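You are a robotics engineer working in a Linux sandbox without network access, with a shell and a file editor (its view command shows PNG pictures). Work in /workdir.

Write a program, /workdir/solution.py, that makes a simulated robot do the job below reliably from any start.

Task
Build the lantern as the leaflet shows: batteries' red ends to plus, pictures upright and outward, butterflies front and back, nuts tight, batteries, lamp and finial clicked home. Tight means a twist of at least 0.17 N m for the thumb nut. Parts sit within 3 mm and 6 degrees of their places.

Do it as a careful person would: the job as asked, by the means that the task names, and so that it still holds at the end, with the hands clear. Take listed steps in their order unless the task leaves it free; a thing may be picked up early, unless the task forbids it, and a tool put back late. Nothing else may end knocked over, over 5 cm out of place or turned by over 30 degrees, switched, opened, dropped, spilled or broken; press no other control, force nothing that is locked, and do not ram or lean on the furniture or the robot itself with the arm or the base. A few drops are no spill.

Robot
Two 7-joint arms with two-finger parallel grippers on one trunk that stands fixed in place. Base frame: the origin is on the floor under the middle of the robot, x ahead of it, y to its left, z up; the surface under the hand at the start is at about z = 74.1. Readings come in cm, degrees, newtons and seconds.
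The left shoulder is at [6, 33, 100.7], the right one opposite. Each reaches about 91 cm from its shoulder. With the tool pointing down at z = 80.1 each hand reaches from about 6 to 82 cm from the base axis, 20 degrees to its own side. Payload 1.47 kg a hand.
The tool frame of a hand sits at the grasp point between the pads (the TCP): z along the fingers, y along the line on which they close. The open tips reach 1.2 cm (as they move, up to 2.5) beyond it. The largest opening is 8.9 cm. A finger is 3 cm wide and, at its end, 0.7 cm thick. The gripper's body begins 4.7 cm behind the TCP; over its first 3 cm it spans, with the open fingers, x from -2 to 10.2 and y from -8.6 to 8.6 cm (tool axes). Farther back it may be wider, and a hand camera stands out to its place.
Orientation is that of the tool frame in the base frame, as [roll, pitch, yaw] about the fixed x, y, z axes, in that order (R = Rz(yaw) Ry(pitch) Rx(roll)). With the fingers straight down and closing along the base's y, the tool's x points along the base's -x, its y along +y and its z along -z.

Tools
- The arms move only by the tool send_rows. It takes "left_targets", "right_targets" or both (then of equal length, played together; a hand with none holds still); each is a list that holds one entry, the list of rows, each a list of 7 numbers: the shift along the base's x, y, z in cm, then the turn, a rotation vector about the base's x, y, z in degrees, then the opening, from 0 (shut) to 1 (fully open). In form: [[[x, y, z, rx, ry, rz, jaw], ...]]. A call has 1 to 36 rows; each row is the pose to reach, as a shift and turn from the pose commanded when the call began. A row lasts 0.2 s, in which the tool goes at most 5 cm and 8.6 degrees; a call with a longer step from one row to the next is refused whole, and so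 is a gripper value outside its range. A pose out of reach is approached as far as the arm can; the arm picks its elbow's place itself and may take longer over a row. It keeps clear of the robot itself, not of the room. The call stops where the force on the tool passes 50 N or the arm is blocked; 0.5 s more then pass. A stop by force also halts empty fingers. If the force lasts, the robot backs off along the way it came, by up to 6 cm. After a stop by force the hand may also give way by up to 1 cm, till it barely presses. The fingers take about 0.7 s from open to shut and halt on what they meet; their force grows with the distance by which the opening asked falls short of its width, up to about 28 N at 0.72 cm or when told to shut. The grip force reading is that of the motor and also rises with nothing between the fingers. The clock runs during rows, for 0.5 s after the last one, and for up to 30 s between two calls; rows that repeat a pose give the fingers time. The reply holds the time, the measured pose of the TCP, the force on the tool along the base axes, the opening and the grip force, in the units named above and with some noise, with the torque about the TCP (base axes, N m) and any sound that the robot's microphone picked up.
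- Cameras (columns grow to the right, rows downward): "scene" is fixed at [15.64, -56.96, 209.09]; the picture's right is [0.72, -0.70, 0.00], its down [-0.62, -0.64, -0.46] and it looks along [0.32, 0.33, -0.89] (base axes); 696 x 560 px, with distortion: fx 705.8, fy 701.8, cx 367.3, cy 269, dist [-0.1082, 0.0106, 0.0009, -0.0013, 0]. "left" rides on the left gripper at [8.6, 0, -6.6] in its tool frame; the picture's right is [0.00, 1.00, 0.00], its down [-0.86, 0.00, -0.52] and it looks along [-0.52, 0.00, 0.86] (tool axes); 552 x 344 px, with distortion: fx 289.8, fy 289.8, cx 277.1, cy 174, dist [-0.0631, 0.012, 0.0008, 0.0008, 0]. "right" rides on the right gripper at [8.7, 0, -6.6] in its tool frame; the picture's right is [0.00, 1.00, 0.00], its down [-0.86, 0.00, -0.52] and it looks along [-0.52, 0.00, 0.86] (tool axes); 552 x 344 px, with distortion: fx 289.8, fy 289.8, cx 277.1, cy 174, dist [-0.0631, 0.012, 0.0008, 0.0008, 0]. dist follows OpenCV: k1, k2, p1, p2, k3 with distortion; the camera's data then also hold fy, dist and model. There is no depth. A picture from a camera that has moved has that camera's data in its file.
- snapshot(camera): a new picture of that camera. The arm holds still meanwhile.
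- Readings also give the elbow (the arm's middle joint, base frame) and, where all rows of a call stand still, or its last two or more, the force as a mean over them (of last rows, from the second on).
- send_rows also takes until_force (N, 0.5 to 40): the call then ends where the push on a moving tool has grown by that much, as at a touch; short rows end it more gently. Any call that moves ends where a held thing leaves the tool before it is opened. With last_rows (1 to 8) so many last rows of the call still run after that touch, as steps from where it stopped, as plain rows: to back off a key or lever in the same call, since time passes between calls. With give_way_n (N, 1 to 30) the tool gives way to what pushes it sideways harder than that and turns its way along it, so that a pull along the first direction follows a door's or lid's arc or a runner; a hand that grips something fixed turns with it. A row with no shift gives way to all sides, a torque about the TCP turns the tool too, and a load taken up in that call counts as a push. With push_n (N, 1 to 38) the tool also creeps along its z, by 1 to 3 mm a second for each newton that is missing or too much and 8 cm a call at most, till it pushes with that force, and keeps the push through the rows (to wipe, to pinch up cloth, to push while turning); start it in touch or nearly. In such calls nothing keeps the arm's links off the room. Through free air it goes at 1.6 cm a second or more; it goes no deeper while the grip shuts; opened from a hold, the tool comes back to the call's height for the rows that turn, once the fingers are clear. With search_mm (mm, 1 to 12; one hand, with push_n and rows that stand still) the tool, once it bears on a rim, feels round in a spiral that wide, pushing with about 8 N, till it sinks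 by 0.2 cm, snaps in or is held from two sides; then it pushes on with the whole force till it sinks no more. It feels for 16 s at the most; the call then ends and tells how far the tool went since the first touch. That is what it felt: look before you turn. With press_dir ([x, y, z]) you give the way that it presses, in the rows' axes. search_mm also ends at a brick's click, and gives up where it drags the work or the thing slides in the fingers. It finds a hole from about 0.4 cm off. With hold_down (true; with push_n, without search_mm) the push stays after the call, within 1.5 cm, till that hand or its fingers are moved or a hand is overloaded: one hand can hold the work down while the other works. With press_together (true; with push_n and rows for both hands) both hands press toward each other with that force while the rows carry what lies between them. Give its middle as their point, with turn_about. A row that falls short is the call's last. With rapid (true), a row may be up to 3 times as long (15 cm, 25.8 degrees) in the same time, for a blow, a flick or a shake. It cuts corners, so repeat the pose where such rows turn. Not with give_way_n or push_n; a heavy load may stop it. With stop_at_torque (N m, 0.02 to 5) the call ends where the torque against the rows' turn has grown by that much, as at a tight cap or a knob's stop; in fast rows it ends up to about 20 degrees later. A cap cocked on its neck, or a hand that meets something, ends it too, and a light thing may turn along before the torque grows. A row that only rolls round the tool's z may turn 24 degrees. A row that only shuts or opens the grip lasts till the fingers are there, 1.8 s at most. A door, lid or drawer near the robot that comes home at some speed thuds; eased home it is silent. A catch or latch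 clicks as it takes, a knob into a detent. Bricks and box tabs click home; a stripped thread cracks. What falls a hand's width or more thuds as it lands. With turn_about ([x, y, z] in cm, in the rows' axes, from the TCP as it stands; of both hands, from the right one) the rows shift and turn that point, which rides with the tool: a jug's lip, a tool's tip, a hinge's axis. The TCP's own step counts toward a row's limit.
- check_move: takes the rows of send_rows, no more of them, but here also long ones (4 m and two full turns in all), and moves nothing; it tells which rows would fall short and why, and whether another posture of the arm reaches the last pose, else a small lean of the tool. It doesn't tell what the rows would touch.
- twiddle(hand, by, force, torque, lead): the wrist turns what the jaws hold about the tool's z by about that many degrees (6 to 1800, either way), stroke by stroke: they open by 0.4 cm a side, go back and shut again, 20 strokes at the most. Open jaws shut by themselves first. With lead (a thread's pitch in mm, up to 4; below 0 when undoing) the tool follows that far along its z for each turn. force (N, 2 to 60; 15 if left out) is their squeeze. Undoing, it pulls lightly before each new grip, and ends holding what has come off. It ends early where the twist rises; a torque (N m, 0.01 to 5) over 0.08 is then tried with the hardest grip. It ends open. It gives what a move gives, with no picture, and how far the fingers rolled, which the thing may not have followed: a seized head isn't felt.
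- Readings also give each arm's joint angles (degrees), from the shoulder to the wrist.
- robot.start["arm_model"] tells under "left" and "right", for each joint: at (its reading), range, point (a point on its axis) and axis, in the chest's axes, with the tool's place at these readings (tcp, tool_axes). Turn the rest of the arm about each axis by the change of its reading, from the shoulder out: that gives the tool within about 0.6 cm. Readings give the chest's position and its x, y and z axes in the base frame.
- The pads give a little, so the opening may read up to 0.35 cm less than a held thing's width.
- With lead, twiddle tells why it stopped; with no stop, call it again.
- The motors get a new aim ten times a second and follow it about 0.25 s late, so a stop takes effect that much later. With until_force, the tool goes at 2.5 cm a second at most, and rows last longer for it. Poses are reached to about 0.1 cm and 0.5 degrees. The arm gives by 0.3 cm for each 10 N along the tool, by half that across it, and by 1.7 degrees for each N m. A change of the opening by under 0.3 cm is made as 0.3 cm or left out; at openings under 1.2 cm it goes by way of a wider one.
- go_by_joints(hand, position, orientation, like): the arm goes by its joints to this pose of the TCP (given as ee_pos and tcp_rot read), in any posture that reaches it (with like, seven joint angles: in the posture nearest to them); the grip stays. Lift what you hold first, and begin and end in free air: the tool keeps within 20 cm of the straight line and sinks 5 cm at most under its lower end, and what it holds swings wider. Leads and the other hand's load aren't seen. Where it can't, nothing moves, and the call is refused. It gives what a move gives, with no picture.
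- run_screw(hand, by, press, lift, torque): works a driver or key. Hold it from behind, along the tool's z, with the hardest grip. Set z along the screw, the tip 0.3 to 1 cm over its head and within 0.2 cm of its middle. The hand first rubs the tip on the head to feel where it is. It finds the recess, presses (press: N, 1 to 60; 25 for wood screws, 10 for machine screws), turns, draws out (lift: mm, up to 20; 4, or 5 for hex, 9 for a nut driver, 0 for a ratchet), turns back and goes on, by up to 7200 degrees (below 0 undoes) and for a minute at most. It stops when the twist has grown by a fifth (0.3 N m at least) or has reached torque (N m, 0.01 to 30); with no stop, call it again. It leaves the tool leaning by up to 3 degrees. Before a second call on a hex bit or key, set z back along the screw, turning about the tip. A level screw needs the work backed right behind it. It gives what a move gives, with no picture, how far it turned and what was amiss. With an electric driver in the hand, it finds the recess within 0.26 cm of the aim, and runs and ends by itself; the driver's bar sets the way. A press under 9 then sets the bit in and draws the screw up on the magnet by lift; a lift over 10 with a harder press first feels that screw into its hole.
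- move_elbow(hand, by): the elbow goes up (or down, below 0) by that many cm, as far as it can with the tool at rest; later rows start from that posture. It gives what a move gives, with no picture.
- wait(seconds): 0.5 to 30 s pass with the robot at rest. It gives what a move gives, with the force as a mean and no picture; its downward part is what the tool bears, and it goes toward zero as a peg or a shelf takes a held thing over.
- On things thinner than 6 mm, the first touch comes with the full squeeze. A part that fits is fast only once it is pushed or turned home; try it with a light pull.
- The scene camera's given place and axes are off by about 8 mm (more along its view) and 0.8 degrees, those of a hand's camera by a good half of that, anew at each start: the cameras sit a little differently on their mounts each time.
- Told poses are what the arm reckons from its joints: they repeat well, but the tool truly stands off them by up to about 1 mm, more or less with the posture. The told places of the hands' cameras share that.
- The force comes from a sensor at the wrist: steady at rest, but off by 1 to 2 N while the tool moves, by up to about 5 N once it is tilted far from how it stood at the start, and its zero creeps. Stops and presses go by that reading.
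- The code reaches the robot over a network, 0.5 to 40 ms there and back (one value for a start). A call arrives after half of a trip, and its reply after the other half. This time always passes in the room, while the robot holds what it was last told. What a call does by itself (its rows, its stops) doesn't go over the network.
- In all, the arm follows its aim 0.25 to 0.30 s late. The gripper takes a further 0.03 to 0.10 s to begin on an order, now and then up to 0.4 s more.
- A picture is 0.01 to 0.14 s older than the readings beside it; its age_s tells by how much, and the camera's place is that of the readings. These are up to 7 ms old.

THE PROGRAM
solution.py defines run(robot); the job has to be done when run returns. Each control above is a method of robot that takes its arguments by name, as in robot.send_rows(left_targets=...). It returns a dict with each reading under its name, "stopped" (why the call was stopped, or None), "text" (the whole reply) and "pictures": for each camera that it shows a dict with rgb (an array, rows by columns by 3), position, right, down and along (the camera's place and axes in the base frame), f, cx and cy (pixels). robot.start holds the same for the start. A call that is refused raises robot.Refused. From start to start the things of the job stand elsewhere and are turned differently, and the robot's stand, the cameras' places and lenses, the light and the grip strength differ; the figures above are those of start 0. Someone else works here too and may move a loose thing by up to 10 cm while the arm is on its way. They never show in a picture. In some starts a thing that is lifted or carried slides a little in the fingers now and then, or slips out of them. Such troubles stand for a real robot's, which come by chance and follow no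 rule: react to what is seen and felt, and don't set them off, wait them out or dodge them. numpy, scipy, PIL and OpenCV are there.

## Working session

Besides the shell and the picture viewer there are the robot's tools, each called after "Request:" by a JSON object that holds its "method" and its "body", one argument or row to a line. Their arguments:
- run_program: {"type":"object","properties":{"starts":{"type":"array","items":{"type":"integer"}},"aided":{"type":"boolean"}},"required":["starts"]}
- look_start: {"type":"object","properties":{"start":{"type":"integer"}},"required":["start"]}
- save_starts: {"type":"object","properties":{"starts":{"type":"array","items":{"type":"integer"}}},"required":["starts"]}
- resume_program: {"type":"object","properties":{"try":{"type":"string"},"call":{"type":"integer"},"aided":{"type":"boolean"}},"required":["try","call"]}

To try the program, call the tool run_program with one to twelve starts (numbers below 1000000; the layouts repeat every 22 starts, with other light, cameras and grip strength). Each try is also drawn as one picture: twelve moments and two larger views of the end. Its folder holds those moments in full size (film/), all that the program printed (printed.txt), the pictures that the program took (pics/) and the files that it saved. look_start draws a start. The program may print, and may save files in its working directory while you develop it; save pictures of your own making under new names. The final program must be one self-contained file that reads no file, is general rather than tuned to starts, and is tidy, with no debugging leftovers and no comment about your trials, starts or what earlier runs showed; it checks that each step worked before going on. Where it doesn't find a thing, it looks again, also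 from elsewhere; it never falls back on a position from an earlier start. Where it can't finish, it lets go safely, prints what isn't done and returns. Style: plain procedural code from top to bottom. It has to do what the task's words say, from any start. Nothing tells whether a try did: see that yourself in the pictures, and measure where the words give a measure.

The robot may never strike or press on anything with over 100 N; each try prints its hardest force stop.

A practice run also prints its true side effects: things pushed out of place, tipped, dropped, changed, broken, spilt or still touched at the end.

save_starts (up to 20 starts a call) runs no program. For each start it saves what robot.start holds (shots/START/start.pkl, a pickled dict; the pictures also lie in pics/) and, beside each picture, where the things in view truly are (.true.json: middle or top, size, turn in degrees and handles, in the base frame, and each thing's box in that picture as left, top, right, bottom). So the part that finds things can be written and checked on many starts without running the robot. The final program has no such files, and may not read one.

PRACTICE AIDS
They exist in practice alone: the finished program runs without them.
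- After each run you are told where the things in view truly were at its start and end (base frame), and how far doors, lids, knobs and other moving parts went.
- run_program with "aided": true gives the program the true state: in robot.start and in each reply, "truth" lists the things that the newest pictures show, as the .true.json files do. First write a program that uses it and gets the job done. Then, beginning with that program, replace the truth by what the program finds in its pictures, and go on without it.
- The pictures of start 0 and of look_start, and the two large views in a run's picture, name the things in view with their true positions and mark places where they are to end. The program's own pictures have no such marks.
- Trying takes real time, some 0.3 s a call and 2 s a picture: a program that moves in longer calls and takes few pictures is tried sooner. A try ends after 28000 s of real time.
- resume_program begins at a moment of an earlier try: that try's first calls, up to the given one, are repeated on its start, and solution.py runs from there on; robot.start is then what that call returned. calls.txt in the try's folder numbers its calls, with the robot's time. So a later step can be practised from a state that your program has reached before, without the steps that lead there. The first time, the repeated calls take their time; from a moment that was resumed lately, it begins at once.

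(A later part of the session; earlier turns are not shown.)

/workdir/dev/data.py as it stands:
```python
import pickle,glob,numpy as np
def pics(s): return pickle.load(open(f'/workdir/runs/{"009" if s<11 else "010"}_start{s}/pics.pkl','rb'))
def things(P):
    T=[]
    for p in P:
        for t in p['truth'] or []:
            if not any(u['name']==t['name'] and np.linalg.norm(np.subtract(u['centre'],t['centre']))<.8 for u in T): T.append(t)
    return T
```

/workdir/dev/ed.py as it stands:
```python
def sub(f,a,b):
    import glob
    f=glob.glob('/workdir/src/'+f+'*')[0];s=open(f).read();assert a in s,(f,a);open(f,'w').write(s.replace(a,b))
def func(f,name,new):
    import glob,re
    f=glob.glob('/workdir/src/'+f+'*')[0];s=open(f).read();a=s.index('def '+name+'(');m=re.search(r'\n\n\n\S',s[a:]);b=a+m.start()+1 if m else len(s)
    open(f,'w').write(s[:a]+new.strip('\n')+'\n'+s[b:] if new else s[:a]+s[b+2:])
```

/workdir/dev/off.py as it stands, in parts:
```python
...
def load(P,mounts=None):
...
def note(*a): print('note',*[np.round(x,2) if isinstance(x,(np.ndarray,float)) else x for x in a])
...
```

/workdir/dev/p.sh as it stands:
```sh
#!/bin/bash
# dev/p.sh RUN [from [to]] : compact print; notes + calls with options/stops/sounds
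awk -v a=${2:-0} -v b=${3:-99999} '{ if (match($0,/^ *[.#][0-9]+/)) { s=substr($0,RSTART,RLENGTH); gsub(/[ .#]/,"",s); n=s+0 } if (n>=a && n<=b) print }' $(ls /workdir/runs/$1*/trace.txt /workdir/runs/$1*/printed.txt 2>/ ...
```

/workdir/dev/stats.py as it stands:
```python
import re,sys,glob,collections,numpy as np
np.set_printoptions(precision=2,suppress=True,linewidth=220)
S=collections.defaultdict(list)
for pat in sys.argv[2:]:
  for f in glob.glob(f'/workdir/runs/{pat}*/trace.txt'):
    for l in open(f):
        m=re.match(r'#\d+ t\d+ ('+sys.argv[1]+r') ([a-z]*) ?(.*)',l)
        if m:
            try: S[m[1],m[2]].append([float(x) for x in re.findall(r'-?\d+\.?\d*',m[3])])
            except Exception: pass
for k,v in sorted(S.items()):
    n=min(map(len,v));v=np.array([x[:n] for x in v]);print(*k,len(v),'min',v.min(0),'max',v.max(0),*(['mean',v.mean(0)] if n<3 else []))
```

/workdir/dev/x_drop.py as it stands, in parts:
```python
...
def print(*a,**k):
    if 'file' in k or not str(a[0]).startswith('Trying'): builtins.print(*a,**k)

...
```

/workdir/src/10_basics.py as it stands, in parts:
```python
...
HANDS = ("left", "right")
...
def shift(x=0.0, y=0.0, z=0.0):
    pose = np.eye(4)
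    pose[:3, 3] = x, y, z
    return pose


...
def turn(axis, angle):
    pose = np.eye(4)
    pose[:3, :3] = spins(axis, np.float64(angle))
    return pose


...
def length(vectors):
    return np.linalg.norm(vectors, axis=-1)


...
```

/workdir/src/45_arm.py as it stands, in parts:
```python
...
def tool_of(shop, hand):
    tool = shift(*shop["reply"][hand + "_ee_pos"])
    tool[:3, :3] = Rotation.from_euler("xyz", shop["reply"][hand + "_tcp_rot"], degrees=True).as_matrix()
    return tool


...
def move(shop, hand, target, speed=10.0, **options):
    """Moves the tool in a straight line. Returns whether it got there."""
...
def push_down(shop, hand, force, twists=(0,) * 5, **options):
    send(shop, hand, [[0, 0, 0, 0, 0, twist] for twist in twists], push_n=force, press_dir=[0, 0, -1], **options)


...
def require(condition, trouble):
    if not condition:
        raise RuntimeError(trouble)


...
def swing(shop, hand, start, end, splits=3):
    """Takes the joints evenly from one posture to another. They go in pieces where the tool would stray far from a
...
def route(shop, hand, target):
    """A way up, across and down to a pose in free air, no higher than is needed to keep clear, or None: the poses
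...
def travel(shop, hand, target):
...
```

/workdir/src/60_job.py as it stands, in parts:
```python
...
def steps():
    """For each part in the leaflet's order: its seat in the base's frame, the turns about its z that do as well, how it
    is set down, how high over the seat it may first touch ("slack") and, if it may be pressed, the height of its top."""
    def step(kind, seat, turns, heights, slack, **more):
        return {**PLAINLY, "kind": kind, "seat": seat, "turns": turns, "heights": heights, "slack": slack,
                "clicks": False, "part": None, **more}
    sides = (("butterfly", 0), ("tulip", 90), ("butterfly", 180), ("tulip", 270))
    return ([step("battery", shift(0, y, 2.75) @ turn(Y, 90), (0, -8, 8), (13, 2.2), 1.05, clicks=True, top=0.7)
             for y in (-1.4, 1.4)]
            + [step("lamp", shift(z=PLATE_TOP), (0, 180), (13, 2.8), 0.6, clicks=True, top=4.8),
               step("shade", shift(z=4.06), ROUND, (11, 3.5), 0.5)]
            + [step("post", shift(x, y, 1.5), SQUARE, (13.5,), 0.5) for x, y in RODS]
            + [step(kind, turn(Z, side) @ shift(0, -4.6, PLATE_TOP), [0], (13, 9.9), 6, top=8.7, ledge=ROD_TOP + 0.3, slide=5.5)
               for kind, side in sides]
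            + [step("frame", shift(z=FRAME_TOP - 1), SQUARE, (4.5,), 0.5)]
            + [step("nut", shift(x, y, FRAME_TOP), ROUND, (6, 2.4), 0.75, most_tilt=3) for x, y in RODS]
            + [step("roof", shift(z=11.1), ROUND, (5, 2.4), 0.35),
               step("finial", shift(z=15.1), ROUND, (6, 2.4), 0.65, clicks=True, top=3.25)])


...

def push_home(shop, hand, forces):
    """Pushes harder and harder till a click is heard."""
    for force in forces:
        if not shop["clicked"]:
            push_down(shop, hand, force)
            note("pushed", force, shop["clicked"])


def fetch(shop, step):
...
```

```bash
cd /workdir; for d in runs/02[78]_start*; do echo -n "${d#runs/} $(grep -c snap $d/trace.txt)/$(grep -c 'rose to' $d/trace.txt) "; done; echo; grep -h "pressed" runs/02[578]*/trace.txt | awk '{printf "%s %s; ", $4,$5}'; echo; PAT=. W=200 dev/p.sh 027_start94 123 140 | grep -v " lantern " | cut -c1-150; grep -h twid runs/028_start103/trace.txt | cut -c1-330 | head -6
```

```text
027_start100 4/5 027_start88 4/8 027_start89 4/8 027_start90 4/6 027_start91 4/7 027_start92 4/8 027_start93 4/8 027_start94 3/0 027_start95 0/0 027_start96 4/5 027_start97 4/5 027_start98 3/6 028_start101 4/7 028_start102 2/0 028_start103 4/7 028_start104 4/8 028_start105 4/8 028_start106 4/7 028_start107 4/8 028_start108 4/6 028_start109 4/8 028_start110 4/8 028_start111 4/8 028_start99 4/8 
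battery 0.12; battery 0.1; butterfly -2.56; battery 0.11; battery 0.11; battery 0.13; battery 0.08; battery 0.1; battery 0.07; battery 0.14; battery 0.12; battery 0.11; battery 0.1; battery 0.49; battery 1.12; battery 0.95; battery 1.05; battery 0.87; battery 0.98; battery -0.62; battery 0.11; battery 0.06; battery 0.09; battery 0.16; battery 0.12; battery 0.11; battery 0.11; 
   .123 send r {'until_force': 5} [37.38 4.08 78.75] F [0 0.7 0.6] T [0.09 -0.01 0.03] o 1.39 STOP
#123 t214 touch battery 0.62
#123 t214 in battery 0.62
   .124 send r {'push_n': 12, 'press_dir': [0, 0, -1]} [37.39 4.07 78.74] F [-2.1 -1.5 10.0] T [0.13 0.12 0.09] o 1.39
#124 t216 pushed 12.0 0.0
   .125 send r {'push_n': 22, 'press_dir': [0, 0, -1]} [37.4 4.07 78.73] F [-6.7 -6.9 22.5] T [0.14 0.15 0.12] o 1.39
#125 t217 pushed 22.0 0.0
   .126 send r {'push_n': 30, 'press_dir': [0, 0, -1]} [37.4 4.06 78.72] F [-8.8 -9.8 29.4] T [0.16 0.24 0.16] o 1.39
#126 t219 pushed 30.0 0.0
   .127 send r  [37.36 4.03 78.72] F [-0.1 -0.1 0] T [0.02 -0.01 0.01] o 1.95
   .128 send r  [37.38 3.95 88.71] F [-0.2 -0.1 -0.2] T [0.01 -0.01 0.02] o 1.95
#129 t223 seated battery 0.88 [0.04 0.05 0.73 0.06 0 -0.12]
   .130 send r  [37.37 3.96 88.72] F [-0.2 0.3 -0.4] T [-0.04 -0.01 0.01] o 0.0
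   .131 go_b r  [37.39 3.92 88.35] F [-0.3 0.2 -0.1] T [-0.03 -0.04 0.01] o 0.0
   .132 send r  [37.32 3.84 81.39] F [-0.3 0 0.3] T [0 -0.04 0.01] o 0.0
   .133 send r {'until_force': 5} [37.37 3.81 79.69] F [-0.3 0.1 -0.1] T [-0.02 -0.04 0.01] o 0 heard: snap STOP
#133 t228 pressed battery 0.49
   .134 send r  [37.34 3.84 90.63] F [0 0.3 -0.3] T [-0.04 0.01 0] o 0.0
#135 t230 seated battery 0.9 [0.06 0.03 0.28 -0.15 0 -0.12]
#135 t230 === STEP 2.0 lamp cpu 48.68
#135 t230 take lamp right 2.09 tilt 0.18 0 2.4 [49.67 -7.75 73.37]
   .136 send r  [37.36 3.87 93.29] F [-0.1 0.1 -0.4] T [-0.02 -0.02 0.01] o 0.0
   .137 go_b r  [49.68 -7.7 93.34] F [-0.3 -0.2 0.1] T [0.02 -0.04 0] o 0.0
   .138 send r  [49.62 -7.74 85.29] F [0 0.1 0] T [-0.01 0.01 0] o 0.0
   .139 send r  [49.61 -7.74 85.27] F [-0.2 -0.2 0.2] T [0.04 -0.01 0] o 3.99
   .446 twid l {'by': 1800, 'force': 25, 'torque': 0.2, 'lead': 1.0} [29.36 4.65 89.84] F [-0.1 -0.2 -0.2] T [0.03 -0.03 0.0] o 3.43 fingers rolled: 1210.0 strokes: 7
   .448 twid l {'by': 1800, 'force': 25, 'torque': 0.2, 'lead': 1.0} [29.35 4.72 89.61] F [0.1 -0.1 -0.4] T [0.02 0.01 -0.01] o 3.43 fingers rolled: 890.0 strokes: 6
   .450 twid l {'by': 1800, 'force': 25, 'torque': 0.2, 'lead': 1.0} [29.39 4.83 89.55] F [-0.1 -0.3 -0.2] T [0.05 -0.02 0.0] o 3.43 fingers rolled: 180.0 strokes: 4 stopped: the twist at the wrist rose to the torque asked for
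   .451 twid l {'by': 20, 'force': 25, 'torque': 0.28, 'lead': 1.0} [29.41 4.86 89.53] F [0.0 -0.3 -0.4] T [0.06 -0.02 0.0] o 3.47 fingers rolled: 20.0 strokes: 2
   .480 twid l {'by': 1800, 'force': 25, 'torque': 0.2, 'lead': 1.0} [28.02 -4.38 89.91] F [-0.1 -0.3 0.0] T [0.05 -0.02 -0.01] o 3.43 fingers rolled: 1190.0 strokes: 7
   .482 twid l {'by': 1800, 'force': 25, 'torque': 0.2, 'lead': 1.0} [27.99 -4.31 89.59] F [0.2 -0.4 -0.3] T [0.08 0.02 -0.02] o 3.43 fingers rolled: 900.0 strokes: 6
```

```bash
cd /workdir; cat > /tmp/e.py <<'E'
exec(open('/workdir/dev/ed.py').read())
sub('60','shift(0, y, 2.75) @ turn(Y, 90), (0, -8, 8), (13, 2.2), 1.05,','shift(0, y, 2.85) @ turn(Y, 90), (0, -8, 8), (13, 2.1), 0.95,')
func('60','push_home','''def push_home(shop, hand, forces):
    """Pushes harder and harder till a click is heard."""
    for force in forces:
        push_down(shop, hand, force)
        note("pushed", force, shop["clicked"])
        if shop["clicked"]:
            return
''')
E
python /tmp/e.py; python dev/stats.py 'seated|touch' 028 | cut -c1-200; grep -h "touch battery" runs/028*/trace.txt | awk '{print $NF}' | sort -n | tr '\n' ' '; PAT=. W=200 dev/p.sh 028_start110 446 452 | grep -v " lantern " | cut -c1-170; cat dev/mk.sh
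```

```text
seated battery 31 min [ 0.6  -0.08 -0.08  0.1  -0.62 -0.69 -0.5 ] max [0.93 0.14 0.1  0.56 0.62 0.7  0.84]
seated butterfly 22 min [ 0.58 -0.14 -0.18 -0.21 -0.33 -1.28 -1.18] max [1.   0.18 0.03 0.11 0.53 0.51 1.09]
seated finial 11 min [ 0.55 -0.05 -0.02  0.06 -0.4  -0.34 -0.02] max [0.82 0.08 0.07 0.24 0.02 0.13 0.04]
seated frame 11 min [ 0.69 -0.02 -0.01 -0.06 -0.37 -0.06 -0.23] max [0.83 0.04 0.06 0.01 0.21 0.3  0.29]
seated lamp 11 min [ 0.67 -0.02 -0.02  0.05 -0.31 -0.21 -0.1 ] max [0.83 0.03 0.05 0.15 0.31 0.47 0.15]
seated nut 44 min [ 0.5  -0.08 -0.05 -0.2  -0.38 -0.44 -0.01] max [0.83 0.04 0.06 0.07 0.47 0.16 0.01]
seated post 44 min [ 0.58 -0.04 -0.03 -0.15 -0.18 -0.22 -0.7 ] max [0.91 0.05 0.04 0.05 0.37 0.33 1.38]
seated roof 11 min [ 0.66 -0.01 -0.03 -0.14 -0.21 -0.1   0.  ] max [0.75 0.07 0.06 0.03 0.37 0.27 0.01]
seated shade 11 min [ 0.79 -0.04 -0.06  0.01 -0.57 -0.53 -0.04] max [0.88 0.05 0.06 0.07 0.29 0.25 0.05]
seated tulip 23 min [ 0.59 -0.05 -0.05 -0.04 -0.87 -1.53 -0.53] max [1.   0.2  0.04 0.39 0.54 0.2  0.47]
touch battery 24 min [0.21] max [0.77] mean [0.55]
touch finial 11 min [0.14] max [0.23] mean [0.18]
touch frame 11 min [-0.35] max [-0.01] mean [-0.08]
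touch lamp 11 min [0.09] max [0.23] mean [0.17]
touch nut 44 min [0.34] max [1.] mean [0.65]
touch post 44 min [-0.17] max [0.22] mean [-0.07]
touch roof 11 min [-0.15] max [0.] mean [-0.06]
touch shade 11 min [-0.13] max [1.4] mean [0.18]
0.21 0.43 0.43 0.45 0.45 0.46 0.47 0.5 0.54 0.55 0.55 0.58 0.58 0.59 0.59 0.59 0.6 0.6 0.6 0.61 0.7 0.71 0.73 0.77    .446 send r {'until_force': 6} [45.69 -41.74 76.92] F [-0.1 0.4 -0.2] T [-0.05 0 0.01] o 3.84
   .447 send r  [45.69 -41.73 76.92] F [0.3 0.6 0.1] T [-0.07 0.04 0.02] o 2.28
   .448 send r  [45.74 -41.68 79.97] F [0.2 0.6 -0.4] T [-0.1 0.04 0] o 2.28
   .449 send r  [45.7 -41.67 89.09] F [-0.1 0.3 -0.5] T [-0.06 -0.01 0.01] o 2.28
#449 t788 REFUSED go_by_joints it found no way there; nothing moved
#449 t788 REFUSED go_by_joints it found no way there; nothing moved
#449 t788 TROUBLE the arm could not swing across
   .450 go_b r  [43.26 -40.52 82.65] F [0.4 0.4 -0.3] T [-0.06 0.06 0.03] o 2.28
   .451 go_b r  [45.65 -41.76 89.1] F [-0.3 0.4 -0.4] T [-0.05 -0.04 0.02] o 2.28
   .452 send r  [45.72 -41.72 79.97] F [0.1 0.2 -0.3] T [-0.03 0.01 0.01] o 2.28
#!/bin/bash
# dev/mk.sh            -> dev solution.py ; dev/mk.sh RUN STEP -> resume version (prints call number)
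cd /workdir; cat src/*.py dev/wrap.py > solution.py
if [ -n "$1" ]; then python - "$@" <<'P'
import sys,pickle,base64,zlib
b=open(f'runs/{sys.argv[1]}/state{sys.argv[2]}.pkl','rb').read();print('call',pickle.loads(b)[0])
open('solution.py','a').write(f"import base64,zlib\nRESUME=({sys.argv[2]},pickle.loads(zlib.decompress(base64.b64decode({base64.b64encode(zlib.compress(b))!r}))))\n")
P
fi
[ -n "$3" ] && cat "$3" >> solution.py
python -m py_compile solution.py
```

```bash
cd /workdir; cat > /tmp/a.py <<'E'
exec(open('/workdir/dev/off.py').read())
for run in ('028_start110','027_start94'):
    st,log=pickle.load(open(f'/workdir/runs/{run}/log.pkl','rb'))
    I=[i for i,l in enumerate(log) if isinstance(l[2],str)];h=log[I[0]][1]['hand']
    for l in log[I[0]-3:I[-1]+3]:
        print(l[0],np.round(l[1].get('position',0),1),np.round(l[1].get('like',0)),l[2][:40] if isinstance(l[2],str) else np.round(l[2].get(h+'_joint angles',0)))
print({h:[j['range'] for j in st['arm_model'][h]['joints']] if 'joints' in st['arm_model'][h] else st['arm_model'][h].keys() for h in HANDS})
E
python /tmp/a.py | cut -c1-330; sed -n '/^def read_arm/,$p' src/10_basics.py
```

```text
send_rows 0 0 [ 47.  20. -56. 141.  33.  32.  -6.]
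send_rows 0 0 [ 55.  14. -65. 141.  23.  35.   1.]
send_rows 0 0 [  98.   17. -112.  137.   20.   51.    2.]
go_by_joints [ 46.9 -35.6  91. ] [ 37. -10. -40. 136.  -8.  52.  39.] it found no way there; nothing moved
go_by_joints [ 46.5 -38.7  90.1] [ 40. -10. -47. 136. -10.  51.  32.] it found no way there; nothing moved
go_by_joints [ 43.3 -40.5  82.7] [ 40.   5. -54. 137.  11.  50.   9.] [ 39.   5. -52. 137.  10.  50.  10.]
go_by_joints [ 45.7 -41.8  89.1] [-17.  -6.   4. 137.   1.  49.  17.] [-16.  -6.   4. 137.   0.  49.  17.]
send_rows 0 0 [ 52.  34. -32. 159.   1. -51.  25.]
send_rows 0 0 [ 55.  26. -35. 162.   2. -46.  21.]
send_rows 0 0 [  78.  -21.  -39.  131.  120.  -40. -110.]
go_by_joints [ 50.2  15.9 102.1] [ 28. -17.  -1. 135. -26.  40.  17.] it found no way there; nothing moved
go_by_joints [ 50.   19.  102.7] [ 21. -25.  -1. 145. -27.  27.  24.] it found no way there; nothing moved
go_by_joints [ 52.8  26.9 103.2] [ 65. -10. -30. 138.  94. -42. -82.] [ 63. -10. -28. 138.  95. -41. -82.]
go_by_joints [ 55.4  27.4 100.1] [ 52.   0. -21. 146.  68. -43. -54.] [ 60.   1. -29. 145.  68. -44. -54.]
{'left': dict_keys(['at', 'range', 'point', 'axis', 'slides', 'tcp', 'tool_axes']), 'right': dict_keys(['at', 'range', 'point', 'axis', 'slides', 'tcp', 'tool_axes'])}
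def read_arm(start, hand):
    model = start["arm_model"][hand]
    chest = np.array(start["chest position"], float)
    tool = shift(*(chest + model["tcp"]))
    tool[:3, :3] = Rotation.from_euler("xyz", start[hand + "_tcp_rot"], degrees=True).as_matrix()
    return {"at": np.array(model["at"]), "range": np.array(model["range"]), "points": chest + model["point"],
            "axes": unit(np.array(model["axis"])), "tool": tool}


def arm_shape(arm, joints):
    """The places of the seven joints and the tool's pose in a posture."""
    link = np.eye(4)
    places = []
    for point, axis, angle in zip(arm["points"], arm["axes"], joints - arm["at"]):
        places.append(apply(link, point))
        link = link @ shift(*point) @ turn(axis, angle) @ shift(*-point)
    return np.array(places), link @ arm["tool"]


def angles_for_dot(fixed, axis, turned, value):
    """Both turns about axis after which turned has the given dot product with fixed (nan where there is none)."""
    along = (fixed @ axis) * (turned @ axis)
    cosine, sine = turned @ fixed - along, turned @ np.cross(fixed, axis)
    with np.errstate(invalid="ignore"):
        spread = np.arccos((value - along) / np.hypot(cosine, sine))
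    return np.degrees([np.arctan2(sine, cosine) + spread, np.arctan2(sine, cosine) - spread])


def angle_about(axis, start, end):
    cosine = np.sum(start * end, -1) - (start @ axis) * (end @ axis)
    return np.degrees(np.arctan2(np.cross(start, end) @ axis, cosine))


def within_reach(arm, pose):
    """Whether the outstretched arm would be long enough for a pose."""
    places = arm["points"][[0, 3, 4, 6]]
    return length(apply(pose @ inverse(arm["tool"]), places[3]) - places[0]) < length(np.diff(places, axis=0)).sum()


def postures(arm, pose):
    """The postures that reach a pose well inside the joints' ranges, the most relaxed first."""
    axes, at = arm["axes"], arm["at"]
    shoulder, elbow, wrist, flange = arm["points"][[0, 3, 4, 6]]
    last = pose @ inverse(arm["tool"])
    q7 = np.arange(-168.0, 169.0) - at[6]
    link6 = last[:3, :3] @ spins(axes[6], -q7)
    back = shoulder - apply(last, flange) - link6 @ (wrist - flange)
    upper, fore = shoulder - elbow, wrist - elbow
    bends = angles_for_dot(upper, axes[3], fore, (upper @ upper + fore @ fore - length(back) ** 2) / 2)
    q4 = np.max(wrapped(bends + at[3] - 20) + 20, axis=0) - at[3]
    if not np.any(q4 + at[3] > 40):
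        return np.zeros((0, 7))
    back6 = np.einsum("nij,ni->nj", link6, back)
    back4 = spins(axes[3], -q4) @ upper - fore
    found = []
    for q6 in angles_for_dot(axes[4], axes[5], back6, back4 @ axes[4]):
        q5 = angle_about(axes[4], np.einsum("nij,nj->ni", spins(axes[5], q6), back6), back4)
        link3 = link6 @ spins(axes[5], -q6) @ spins(axes[4], -q5) @ spins(axes[3], -q4)
        for q2 in angles_for_dot(axes[0], axes[1], axes[2], link3 @ axes[2] @ axes[0]):
            q1 = angle_about(axes[0], spins(axes[1], q2) @ axes[2], link3 @ axes[2])
            q3 = angle_about(axes[2], axes[0] @ link3, axes[0] @ spins(axes[1], q2))
            found.append(wrapped(np.stack([q1, q2, q3, q4, q5, q6, q7], 1) + at))
    found = np.concatenate(found)
    inside = np.all((found > arm["range"][:, 0] + 6) & (found < arm["range"][:, 1] - 6), axis=1)
    found = found[inside & np.all(np.abs(found[:, :5] - [0, 0, 0, 103, 0]) < [105, 75, 105, 63, 105], axis=1)]
    return found[np.argsort(strain(found))]


def strain(joints):
    """How awkward a posture is: twisted links, a nearly straight elbow or a last joint near its end."""
    return ((joints[..., 2] / 45) ** 2 + (joints[..., 4] / 70) ** 2 + (np.maximum(60 - joints[..., 3], 0) / 20) ** 2
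            + (np.maximum(np.abs(joints[..., 6]) - 150, 0) / 18) ** 2)
```

```bash
cd /workdir; cat > /tmp/e.py <<'E'
exec(open('/workdir/dev/ed.py').read())
func('45','travel','''def travel(shop, hand, target):
    """Goes up, across and down. The way is sought anew once the hand is up, as the arm picks its own posture there."""
    way, shop[hand]["parked"] = None, False
    for _ in range(2):
        way = route(shop, hand, target) or way
        require(way, "no free way was found")
        up, over, start, end = way
        if length((up - tool_of(shop, hand))[:3, 3]) < 0.25:
            break
        require(move(shop, hand, up), "the hand was stopped on its way up")
    swing(shop, hand, start, end)
    require(over is target or move(shop, hand, target), "the hand was stopped on its way down")
''')
E
python /tmp/e.py; cat dev/x_fast.py; dev/mk.sh "" "" dev/x_fast.py
```

```text
def tighten(shop,hand): return True
real_seated=looks_seated
def looks_seated(shop,part,views): return real_seated(shop,part,views) or part['kind']=='nut'
```

```bash
cd /workdir && cat dev/mk.sh && wc -l src/*.py solution.py && tail -30 solution.py
```

```text
#!/bin/bash
# dev/mk.sh            -> dev solution.py ; dev/mk.sh RUN STEP -> resume version (prints call number)
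cd /workdir; cat src/*.py dev/wrap.py > solution.py
if [ -n "$1" ]; then python - "$@" <<'P'
import sys,pickle,base64,zlib
b=open(f'runs/{sys.argv[1]}/state{sys.argv[2]}.pkl','rb').read();print('call',pickle.loads(b)[0])
open('solution.py','a').write(f"import base64,zlib\nRESUME=({sys.argv[2]},pickle.loads(zlib.decompress(base64.b64decode({base64.b64encode(zlib.compress(b))!r}))))\n")
P
fi
[ -n "$3" ] && cat "$3" >> solution.py
python -m py_compile solution.py
   150 src/10_basics.py
   194 src/20_shapes.py
    66 src/25_kinds.py
   161 src/30_vision.py
   176 src/35_find.py
   219 src/40_plan.py
   180 src/45_arm.py
   216 src/50_look.py
   140 src/55_handle.py
   271 src/60_job.py
  1821 solution.py
  3594 total
        def call(**kw):
            try: r = getattr(s.r, name)(**kw)
            except s.Refused as e:
                DEV['log'].append((name, kw, str(e))); note('REFUSED', name, str(e)[:200]); raise
            DEV['n'] += 1; DEV['t'] = r.get('time_s', DEV['t']); q = dict(r)
            q['pictures'] = {c: {**p, 'rgb': cv2.imencode('.png', np.asarray(p['rgb']))[1]} for c, p in (r.get('pictures') or {}).items()}
            DEV['log'].append((name, kw, q))
            if name == 'snapshot': DEV['truth'] = r.get('truth')
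            else:
                h = kw.get('hand') or ('left' if 'left_targets' in kw else 'right')
                extra = [l for l in r['text'].split('\n') if not l.startswith(('left_', 'right_', 'chest', 'time_s')) and 'joints allow' not in l]
                opts = {k: v for k, v in kw.items() if k not in ('hand', 'like', 'position', 'orientation') and not k.endswith('targets')}
                if h + '_ee_pos' in r: trace(f"   .{DEV['n']} {name[:4]} {h[0]}", opts or '', fmt(r[h + '_ee_pos']), 'F', fmt(r[h + '_force']), 'T', fmt(r[h + '_wrist_torque']), 'o', r[h + '_opening'], *extra)
            return r
        return call
real_run = run
def run(robot):
    try:
        if RESUME:
            k, (n, shop, _) = RESUME; shop['robot'] = Spy(robot); shop['reply'] = _; DEV['n'] = n
            resumed(shop, k)
        else: real_run(Spy(robot))
    except Exception: trace(traceback.format_exc()[-1500:]); print(traceback.format_exc()[-150:])
    finally:
        pickle.dump(({k: v for k, v in robot.start.items() if k != 'pictures'}, DEV['log']), open('log.pkl', 'wb')); note('END cpu', time.process_time())
def resumed(shop, k): build(shop, steps()[k:])
RESUME = None
def tighten(shop,hand): return True
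real_seated=looks_seated
def looks_seated(shop,part,views): return real_seated(shop,part,views) or part['kind']=='nut'
```

```bash
cd /workdir && cat src/55*.py src/60*.py
```

```text
# ---------------------------------------------------------------- handling parts
# A hand's "load" is the plan that it carries out, with the part and the pose that it was taken from. From the moment
# that a hand reaches for a part till it has set it down, the part is "in doubt": after a trouble it is looked for anew.

def close_on(shop, part, plan):
    """Closes the fingers on a part, looking twice on the way whether it still lies there. As one picture does not
    tell a height, a part that seems to be nearly on the table is taken to be on it."""
    hand, kind, others, over = plan["hand"], part["kind"], others_than(shop, part), points_of(part)[:, 2].min() - shop["table"]
    planned = shift(z=-over * (abs(over) < 0.4)) @ part["pose"]
    note("take", kind, hand, plan["cost"], "tilt", tilt(planned @ plan["grip"]), tilt(plan["goal"] @ plan["grip"]), plan["width"], planned[:3, 3])
    shop["failed"].append(planned @ plan["grip"])
    go_to(shop, hand, backed_off(planned @ plan["grip"], 7), plan["opening"])
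    shop["in doubt"] = part
    wobble = 3 if kind in PANELS and lean(planned) < 15 else 0.2
    seen = examined([look(shop, hand)], kind, planned, others, (0.02, wobble, 0.2), unseen=1)
    require(seen["quality"] > LEAST_SUPPORT, f"the {kind} was not seen in its place")
    require(length(step_between(planned, seen["pose"]) / [1, 1, 1, 10, 10, 10]) < 1.2, f"the {kind} has moved")
    require(move(shop, hand, backed_off(seen["pose"] @ plan["grip"], 2 * plan["depth"] + 1.5), 6), "the hand met something")
    part["pose"], support = fit_pose([look(shop, hand)], KINDS[kind]["shape"], seen["pose"], [0.15, 0.15, 0.02, 0, 0, 2], screens_of(others))
    note("near", kind, seen["quality"], support, step_between(seen["pose"], part["pose"]))
    require(support > LEAST_SUPPORT, f"the {kind} was not seen between the fingers")
    tool = part["pose"] @ plan["grip"]
    move(shop, hand, tool, 2.5, until_force=6)
    require(length(step_between(tool_of(shop, hand), tool)[:3]) < 0.35, f"the fingers met something beside the {kind}")
    if finger_height(tool, plan["width"]) < points_of(part)[:, 2].min() + 0.05:
        lift(shop, hand, -0.8, 0.5, until_force=3)
    set_opening(shop, hand, 0)
    if abs(opening_of(shop, hand) + 0.1 - plan["width"]) > 0.45:
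        set_opening(shop, hand, plan["opening"])
        raise RuntimeError(f"the fingers missed the {kind}")
    shop["failed"].pop()
    shop[hand]["load"], part["goal"] = {**plan, "part": part, "source": part["pose"]}, plan["goal"]


def take(shop, part, plan):
    close_on(shop, part, plan)
    lift(shop, plan["hand"], 3, 6)
    require(holding(shop, plan["hand"]), f"the {part['kind']} slipped out")


def measure_load(shop, hand, view):
    """Finds how the part lies in the fingers, where it may have slid down. Returns whether it was seen there.
    A panel that is turned edge-on to the camera would fit any picture of its top edge, so such a pose tells nothing."""
    load, tool = shop[hand]["load"], view["tool"]
    kind, was, best, seen = load["part"]["kind"], tool @ inverse(load["grip"]), LEAST_SUPPORT, False
    require(holding(shop, hand), f"the {kind} slipped out")
    pivot = shift(*apply(tool, (tip_depth(load["width"]) - load["depth"]) * Z)) @ turn(Z, heading(tool[:3, 1]) - 90)
    overlap = points_of({"kind": kind, "pose": was})[:, 2].max() - finger_height(tool, load["width"])
    trials = [(slide, [0.08, 0.04, 0.3, 0.3, 1.5, 1.5]) for slide in np.arange(0, np.clip(overlap - 0.5, 0.1, 2.5), 0.7)]
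    for slide, spread in trials + [(0, [0.4, 0.04, 0.7, 0.5, 6, 2])]:
        pose, support = fit_pose([view], KINDS[kind]["shape"], shift(z=-slide) @ was, spread, pivot=pivot)
        edge_on = kind in PANELS and abs((inverse(pose) @ camera_of(view))[1, 3]) < 0.45
        seen |= support > LEAST_SUPPORT
        if support > best and not edge_on:
            load["part"]["pose"], load["grip"], best = pose, inverse(pose) @ tool, support + 0.06
    note("load", kind, best - 0.06, step_between(np.eye(4), inverse(pivot) @ load["part"]["pose"] @ inverse(was) @ pivot))
    return seen


def height_over(shop, hand, goal):
    return (tool_of(shop, hand) @ inverse(shop[hand]["load"]["grip"]) - goal)[2, 3]


def lower(shop, hand, goal):
    """Lowers the load till it touches, the last bit slowly."""
    if lift(shop, hand, 0.6 - height_over(shop, hand, goal), 2, until_force=6):
        lift(shop, hand, -1.2, 0.8, until_force=5)


def let_go(shop, hand, rise):
    load = shop[hand]["load"]
    load["part"]["pose"] = tool_of(shop, hand) @ inverse(load["grip"])
    set_opening(shop, hand, load["width"] + LETTING_GO)
    shop[hand]["load"] = None
    lift(shop, hand, rise)


def set_down(shop, hand, goal):
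    """Puts the load down outside the lantern, or as low as the fingers go, trying a little aside where it meets something early."""
    load = shop[hand]["load"]
    short = max(shop["table"] - finger_height(goal @ load["grip"], load["width"]) - 0.1, 0)
    goal = shift(z=short) @ goal
    go_to(shop, hand, shift(z=3) @ goal @ load["grip"])
    if short < 0.3:
        measure_load(shop, hand, look(shop, hand))
    for aside in np.r_[np.zeros((1, 3)), 0.25 * circle(4), 0.5 * circle(4)]:
        move(shop, hand, shift(*aside + 2 * Z) @ goal @ load["grip"], 6)
        lower(shop, hand, goal)
        require(holding(shop, hand), f"the {load['part']['kind']} slipped out")
        note("set down", height_over(shop, hand, goal))
        if height_over(shop, hand, goal) < 0.7:
            break
    let_go(shop, hand, 5)
    load["part"]["pose"], shop["in doubt"] = shift(*aside) @ goal, None


def drag(shop, part):
    """Draws a part that cannot be pinched where it lies into the open, with the shut fingertips pressed lightly on it."""
    plan, shop["in doubt"] = drag_plan(shop, part), part
    require(plan, f"the {part['kind']} cannot be reached")
    hand, tool, way = plan
    note("drag", part["kind"], hand, tilt(tool), tool[:3, 3], way)
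    go_to(shop, hand, shift(z=3) @ tool)
    require(not lift(shop, hand, -3.8, 1.5, until_force=3), f"the fingers missed the {part['kind']}")
    send(shop, hand, [np.r_[share * way, 0, 0, 0] for share in np.linspace(0, 1, 30)], push_n=4, press_dir=[0, 0, -1])
    lift(shop, hand, 3, 6)
    search(shop, part)


def free_hand(shop, hand):
    """Puts back what a hand still holds, and draws the hand up."""
    load = shop[hand]["load"]
    if holding(shop, hand):
        shop["failed"].append(load["source"] @ load["grip"])
        set_down(shop, hand, load["source"])
    elif load:
        let_go(shop, hand, 3)
        load["part"]["pose"][2, 3] += shop["table"] - points_of(load["part"])[:, 2].min()
    elif tool_of(shop, hand)[2, 3] < shop["table"] + 18:
        move(shop, hand, backed_off(tool_of(shop, hand), 5), 6)


def persist(shop, action, *arguments):
    """Does an action. After each trouble it frees the hands, looks for the lantern and the part in doubt, and tries again."""
    for attempt in range(15):
        try:
            for hand in HANDS if attempt else ():
                free_hand(shop, hand)
            if attempt and built(shop):
                search_lantern(shop)
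            if shop["in doubt"]:
                search(shop, shop["in doubt"])
            return action(shop, *arguments)
        except (RuntimeError, shop["robot"].Refused) as error:
            trouble = str(error)
            print(f"Trying again, as {trouble}.")
            note("TROUBLE", trouble)
    raise LookupError(trouble)


# ---------------------------------------------------------------- the leaflet's steps

TIGHT, SPARE = 0.2, 0.08    # N m: the twist that a nut must be felt to take, and how much more is then tried


def steps():
    """For each part in the leaflet's order: its seat in the base's frame, the turns about its z that do as well, how it
    is set down, how high over the seat it may first touch ("slack") and, if it may be pressed, the height of its top."""
    def step(kind, seat, turns, heights, slack, **more):
        return {**PLAINLY, "kind": kind, "seat": seat, "turns": turns, "heights": heights, "slack": slack,
                "clicks": False, "part": None, **more}
    sides = (("butterfly", 0), ("tulip", 90), ("butterfly", 180), ("tulip", 270))
    return ([step("battery", shift(0, y, 2.85) @ turn(Y, 90), (0, -8, 8), (13, 2.1), 0.95, clicks=True, top=0.7)
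             for y in (-1.4, 1.4)]
            + [step("lamp", shift(z=PLATE_TOP), (0, 180), (13, 2.8), 0.6, clicks=True, top=4.8),
               step("shade", shift(z=4.06), ROUND, (11, 3.5), 0.5)]
            + [step("post", shift(x, y, 1.5), SQUARE, (13.5,), 0.5) for x, y in RODS]
            + [step(kind, turn(Z, side) @ shift(0, -4.6, PLATE_TOP), [0], (13, 9.9), 6, top=8.7, ledge=ROD_TOP + 0.3, slide=5.5)
               for kind, side in sides]
            + [step("frame", shift(z=FRAME_TOP - 1), SQUARE, (4.5,), 0.5)]
            + [step("nut", shift(x, y, FRAME_TOP), ROUND, (6, 2.4), 0.75, most_tilt=3) for x, y in RODS]
            + [step("roof", shift(z=11.1), ROUND, (5, 2.4), 0.35),
               step("finial", shift(z=15.1), ROUND, (6, 2.4), 0.65, clicks=True, top=3.25)])


def goals_of(shop, step):
    return [(shop["lantern"] @ step["seat"] @ turn(Z, angle), 0) for angle in step["turns"]]


def job_cost(shop, pose):
    """How awkward the job would be with the base at a pose. Of a round part, which is easily handed on, only the seat counts."""
    trial, total = {**shop, "things": [dict(thing) for thing in shop["things"]], "lantern": pose}, 0
    loose(trial, "base")[0].update(seat=UPRIGHT, pose=pose)
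    for step in steps():
        for part in loose(trial, step["kind"])[:1]:
            if step["turns"] == ROUND:
                tool = tool_at(apply(pose, step["seat"][:3, 3] + 2 * Z), 0)
                total += 80 * all(posture_for(shop, hand, tool, shop["clutter"]) is None for hand in HANDS)
            else:
                plan = best_plan(trial, part, part["pose"], goals_of(trial, step), step)
                if not plan and step["kind"] not in PANELS:
                    plan = best_plan(trial, part, part["pose"], [(part["pose"], 10)], PLAINLY)
                total += plan["cost"] if plan else 80
            part.update(seat=step["seat"], pose=pose @ step["seat"])
    return total


def stand_base(shop):
    """Stands the base where the hands can best bring all parts to it, unless its own place is about as good."""
    if not loose(shop, "base"):
        raise LookupError("the base was not found")
    base = loose(shop, "base")[0]
    goals = [min([shift(*place) @ turn(Z, yaw + side) for side in SQUARE], key=lambda goal: abs(step_between(base["pose"], goal)[5]))
             for place in free_places(shop, base, 11)[:3] for yaw in (0, 45)]
    plan = best_plan(shop, base, base["pose"], [(goal, job_cost(shop, goal)) for goal in goals], PLAINLY)
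    if plan and plan["cost"] < job_cost(shop, base["pose"]):
        take(shop, base, plan)
        set_down(shop, plan["hand"], plan["goal"])
    calibrate_on_base(shop, base, [], 3)
    base["seat"] = UPRIGHT
    place_lantern(shop, base["pose"])


def next_move(shop, step):
    """The part to take next and its plan, and whether that is for the step's seat. If no part can go there directly,
    one is first laid nearer or on another face, or a neighbour that hems it in is moved away. The plan may be None."""
    parts, goals = loose(shop, step["kind"]), goals_of(shop, step)
    for part in parts:
        plan = best_plan(shop, part, part["pose"], goals, step)
        if plan:
            return part, plan, True
    for part in parts:
        plan = relay_plan(shop, part, goals, step)
        if plan:
            return part, plan, False
    movable = [thing for thing in loose(shop, *PARTS) if thing["kind"] not in PANELS and thing is not parts[0]]
    for neighbour in sorted(movable, key=lambda thing: length(points_of(thing) - parts[0]["pose"][:3, 3]).min())[:3]:
        plan = best_plan(shop, neighbour, neighbour["pose"], [(stop, 0) for stop in stopovers(shop, neighbour)], PLAINLY)
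        if plan and relay_plan({**shop, "things": others_than(shop, neighbour)}, parts[0], goals, step):
            return neighbour, plan, False
    return parts[0], None, False


def line_up(shop, hand, seat, heights):
    """Brings the load to these heights over its seat, measuring both in the same picture before each move."""
    load = shop[hand]["load"]
    for height in heights:
        view = look(shop, hand)
        require(measure_load(shop, hand, view), f"the {load['part']['kind']} was not seen in the fingers")
        require(measure_lantern(shop, [view]) or not lantern_sights(shop, [view]), "the lantern was not seen in its place")
        require(move(shop, hand, shift(z=height) @ shop["lantern"] @ seat @ load["grip"], 6), "the hand was stopped over the seat")


def insert(shop, hand, step, seat):
    """Lowers the load into its seat. Where it catches, it feels for the way in or is lined up anew a little aside."""
    load, heights = shop[hand]["load"], step["heights"]
    go_to(shop, hand, shift(z=heights[0]) @ shop["lantern"] @ seat @ load["grip"])
    line_up(shop, hand, seat, heights[1:])
    for aside in np.r_[np.zeros((2, 3)), 0.15 * circle(4), 0.35 * circle(4)]:
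        line_up(shop, hand, shift(*aside) @ seat, heights[-1:])
        goal = shift(z=shop["table"]) @ seat
        if step["kind"] in PANELS:
            lift(shop, hand, shop["table"] + step["ledge"] - finger_height(tool_of(shop, hand), load["width"]), 2, until_force=6)
        else:
            lower(shop, hand, goal)
            note("touch", step["kind"], height_over(shop, hand, goal))
            wiggle = np.array([0, 1, 2, 1, 0, -1, -2, -1] * 2 + [0]) * (7 if step["turns"] == ROUND else 1)
            for force, options in ((5, {"twists": wiggle}), (8, {"search_mm": 3})):
                if height_over(shop, hand, goal) > step["slack"] and holding(shop, hand):
                    push_down(shop, hand, force, **options)
                    ease_off(shop, hand)
        note("in", step["kind"], height_over(shop, hand, goal))
        require(holding(shop, hand), f"the {step['kind']} slipped out")
        if height_over(shop, hand, goal) < step["slack"] or shop["clicked"]:
            return
        lift(shop, hand, heights[-1] - height_over(shop, hand, goal), 4)
    raise RuntimeError(f"the {step['kind']} did not go in")


def tighten(shop, hand):
    """Takes the nut anew, squarely and so high up that the fingers stay off the frame, and screws it down.
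    Returns whether it got tight."""
    load, tool = shop[hand]["load"], tool_of(shop, hand)
    rod, height = apply(tool @ inverse(load["grip"]), 0.5 * Z), shop["table"] + FRAME_TOP + 1.2 + tip_depth(load["width"])
    set_opening(shop, hand, load["width"] + LETTING_GO)
    move(shop, hand, tool_at([*rod[:2], height], heading(-tool[:3, 0])), 2)
    for _ in range(4):
        set_opening(shop, hand, 0)
        require(holding(shop, hand), "the fingers lost the nut")
        if screw(shop, hand, 1800, TIGHT):
            screw(shop, hand, 20, TIGHT + SPARE)
            return True
    return False


def push_home(shop, hand, forces):
    """Pushes harder and harder till a click is heard."""
    for force in forces:
        push_down(shop, hand, force)
        note("pushed", force, shop["clicked"])
        if shop["clicked"]:
            return


def fetch(shop, step):
    """Brings a part into the hand the way that the step's seat needs it. Returns the hand."""
    for _ in range(10):
        if not loose(shop, step["kind"]):
            search(shop, {"kind": step["kind"]})
        if not loose(shop, step["kind"]):
            raise LookupError(f"the {step['kind']} was not found")
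        part, plan, direct = next_move(shop, step)
        misses = sum(length(points_of(part) - tool[:3, 3]).min() < 3 for tool in shop["failed"])
        if not plan or misses > 1 and drag_plan(shop, part):
            drag(shop, part)
            continue
        take(shop, part, plan)
        if direct:
            return plan["hand"]
        set_down(shop, plan["hand"], plan["goal"])
        if part["kind"] == "nut":
            search(shop, part)
    raise LookupError(f"the {step['kind']} cannot be taken the way its seat needs")


def fasten(shop, hand, step):
    """Clicks the load home or screws it down if its step needs that, and lets it go."""
    if step["clicks"]:
        push_home(shop, hand, (12, 22, 30))
    fast = step["kind"] != "nut" or tighten(shop, hand)
    let_go(shop, hand, max(6, shop["table"] + ROD_TOP + 4 - tool_of(shop, hand)[2, 3]))
    require(fast, "the nut did not get tight")


def put_in(shop, step):
    """Puts a part into the step's seat, unless one was left in it. Returns the part and its pose on the base."""
    shop["clicked"], is_nut, goals = False, step["kind"] == "nut", goals_of(shop, step)
    for part, (goal, _) in itertools.product(loose(shop, step["kind"]), goals):
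        if np.all(np.abs(step_between(goal, part["pose"])) < [0.3, 0.3, 1.2 if step["clicks"] or is_nut else 0.2, 8, 8, 8]):
            if is_nut:
                plan = best_plan(shop, part, part["pose"], goals, step)
                require(plan, "the nut cannot be reached on its rod")
                close_on(shop, part, plan)
                fasten(shop, plan["hand"], step)
            return part, inverse(shop["lantern"]) @ goal
    hand = fetch(shop, step)
    part, seat = shop[hand]["load"]["part"], inverse(shop["lantern"]) @ shop[hand]["load"]["goal"]
    insert(shop, hand, step, seat)
    fasten(shop, hand, step)
    return part, seat


def press(shop, step, forces):
    """Presses on the step's part with the shut fingertips. Returns how far its top then stands too high."""
    top, points = step["part"]["pose"][:3, 3] + (step["top"] + tip_depth(0)) * Z, obstacles(shop, step["part"])
    choices = itertools.product(HANDS, [tool_at(top, heading(shop["lantern"][:3, 0]) + yaw) for yaw in SQUARE])
    hand, tool = min(choices, key=lambda choice: pose_cost(shop, *choice, hand_boxes(0, 0), points))
    require(pose_cost(shop, hand, tool, hand_boxes(0, 0), points) < np.inf, f"the {step['kind']} cannot be pressed")
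    go_to(shop, hand, shift(z=step["slack"] + 1) @ tool)
    move(shop, hand, shift(z=-0.5) @ tool, 2, until_force=5)
    push_home(shop, hand, forces)
    proud = tool_of(shop, hand)[2, 3] - tool[2, 3]
    note("pressed", step["kind"], proud)
    lift(shop, hand, max(6, shop["table"] + ROD_TOP + 4 - top[2]))
    return proud


def looks_seated(shop, part, views):
    if not measure_lantern(shop, views):
        return False
    pose, support = fit_pose(views, *screens_of([part])[0], [0.1, 0.1, 0.3, 1, 1, 2], screens_of(others_than(shop, part)))
    note("seated", part["kind"], support, step_between(part["pose"], pose))
    return support > LEAST_SUPPORT and np.all(np.abs(step_between(part["pose"], pose)) < [0.3, 0.3, 0.3, 6, 6, 6])


def build_in(shop, step):
    """Does one step, and checks by sound, touch and sight that it has worked. If not, the part is loose again."""
    if not step["part"]:
        step["part"], seat = put_in(shop, step)
        step["part"]["seat"], shop["in doubt"] = seat, None
        place_lantern(shop, shop["lantern"])
    part, home = step["part"], True
    seated = looks_seated(shop, part, [look(shop, hand_at_work(shop))])
    if step["clicks"] and not shop["clicked"]:
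        home = press(shop, step, (20, 30, 38)) < 0.15 or shop["clicked"]
        seated = looks_seated(shop, part, [look(shop, hand_at_work(shop))])
    if home and (seated or looks_seated(shop, part, views_of(shop, points_of(part).mean(axis=0), 3, 24))):
        return
    if step["kind"] in PANELS and abs(press(shop, step, [10])) < 0.3:
        return
    if not shop["clicked"] and step["kind"] != "nut":
        step["part"], part["seat"], shop["in doubt"] = None, None, part
    raise RuntimeError(f"the {step['kind']} does not sit in its place")


def withdraw(shop):
    for hand in sorted(HANDS, key=lambda hand: shop[hand]["parked"]):
        free_hand(shop, hand)
        park(shop, hand)


def build(shop, todo):
    while todo:
        checkpoint(shop, todo)
        persist(shop, build_in, todo[0])
        todo.pop(0)


def run(robot):
    shop = {"robot": robot, "reply": robot.start, "table": 74.1, "things": [], "clutter": np.zeros((0, 3)),
            "failed": [], "in doubt": None, "clicked": False}
    for hand in HANDS:
        shop[hand] = {**read_arm(robot.start, hand), "jaw": FULL_OPENING, "load": None, "parked": False,
                      "eye": {"mount": np.eye(4), "table": np.ones(3, np.float32)}}
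        shop["reply"] = robot.move_elbow(hand=hand, by=12)
    todo = steps()
    try:
        persist(shop, survey)
        persist(shop, stand_base)
        build(shop, todo)
        print("The lantern is built.")
    except Exception as error:
        print(f"Giving up, as {error}. Not built in: {', '.join(step['kind'] for step in todo)}.")
        note("GIVING UP", traceback.format_exc()[-400:])
    shop["in doubt"] = None
    try:
        persist(shop, withdraw)
    except LookupError as error:
        print(f"The hands could not be parked, as {error}.")
```

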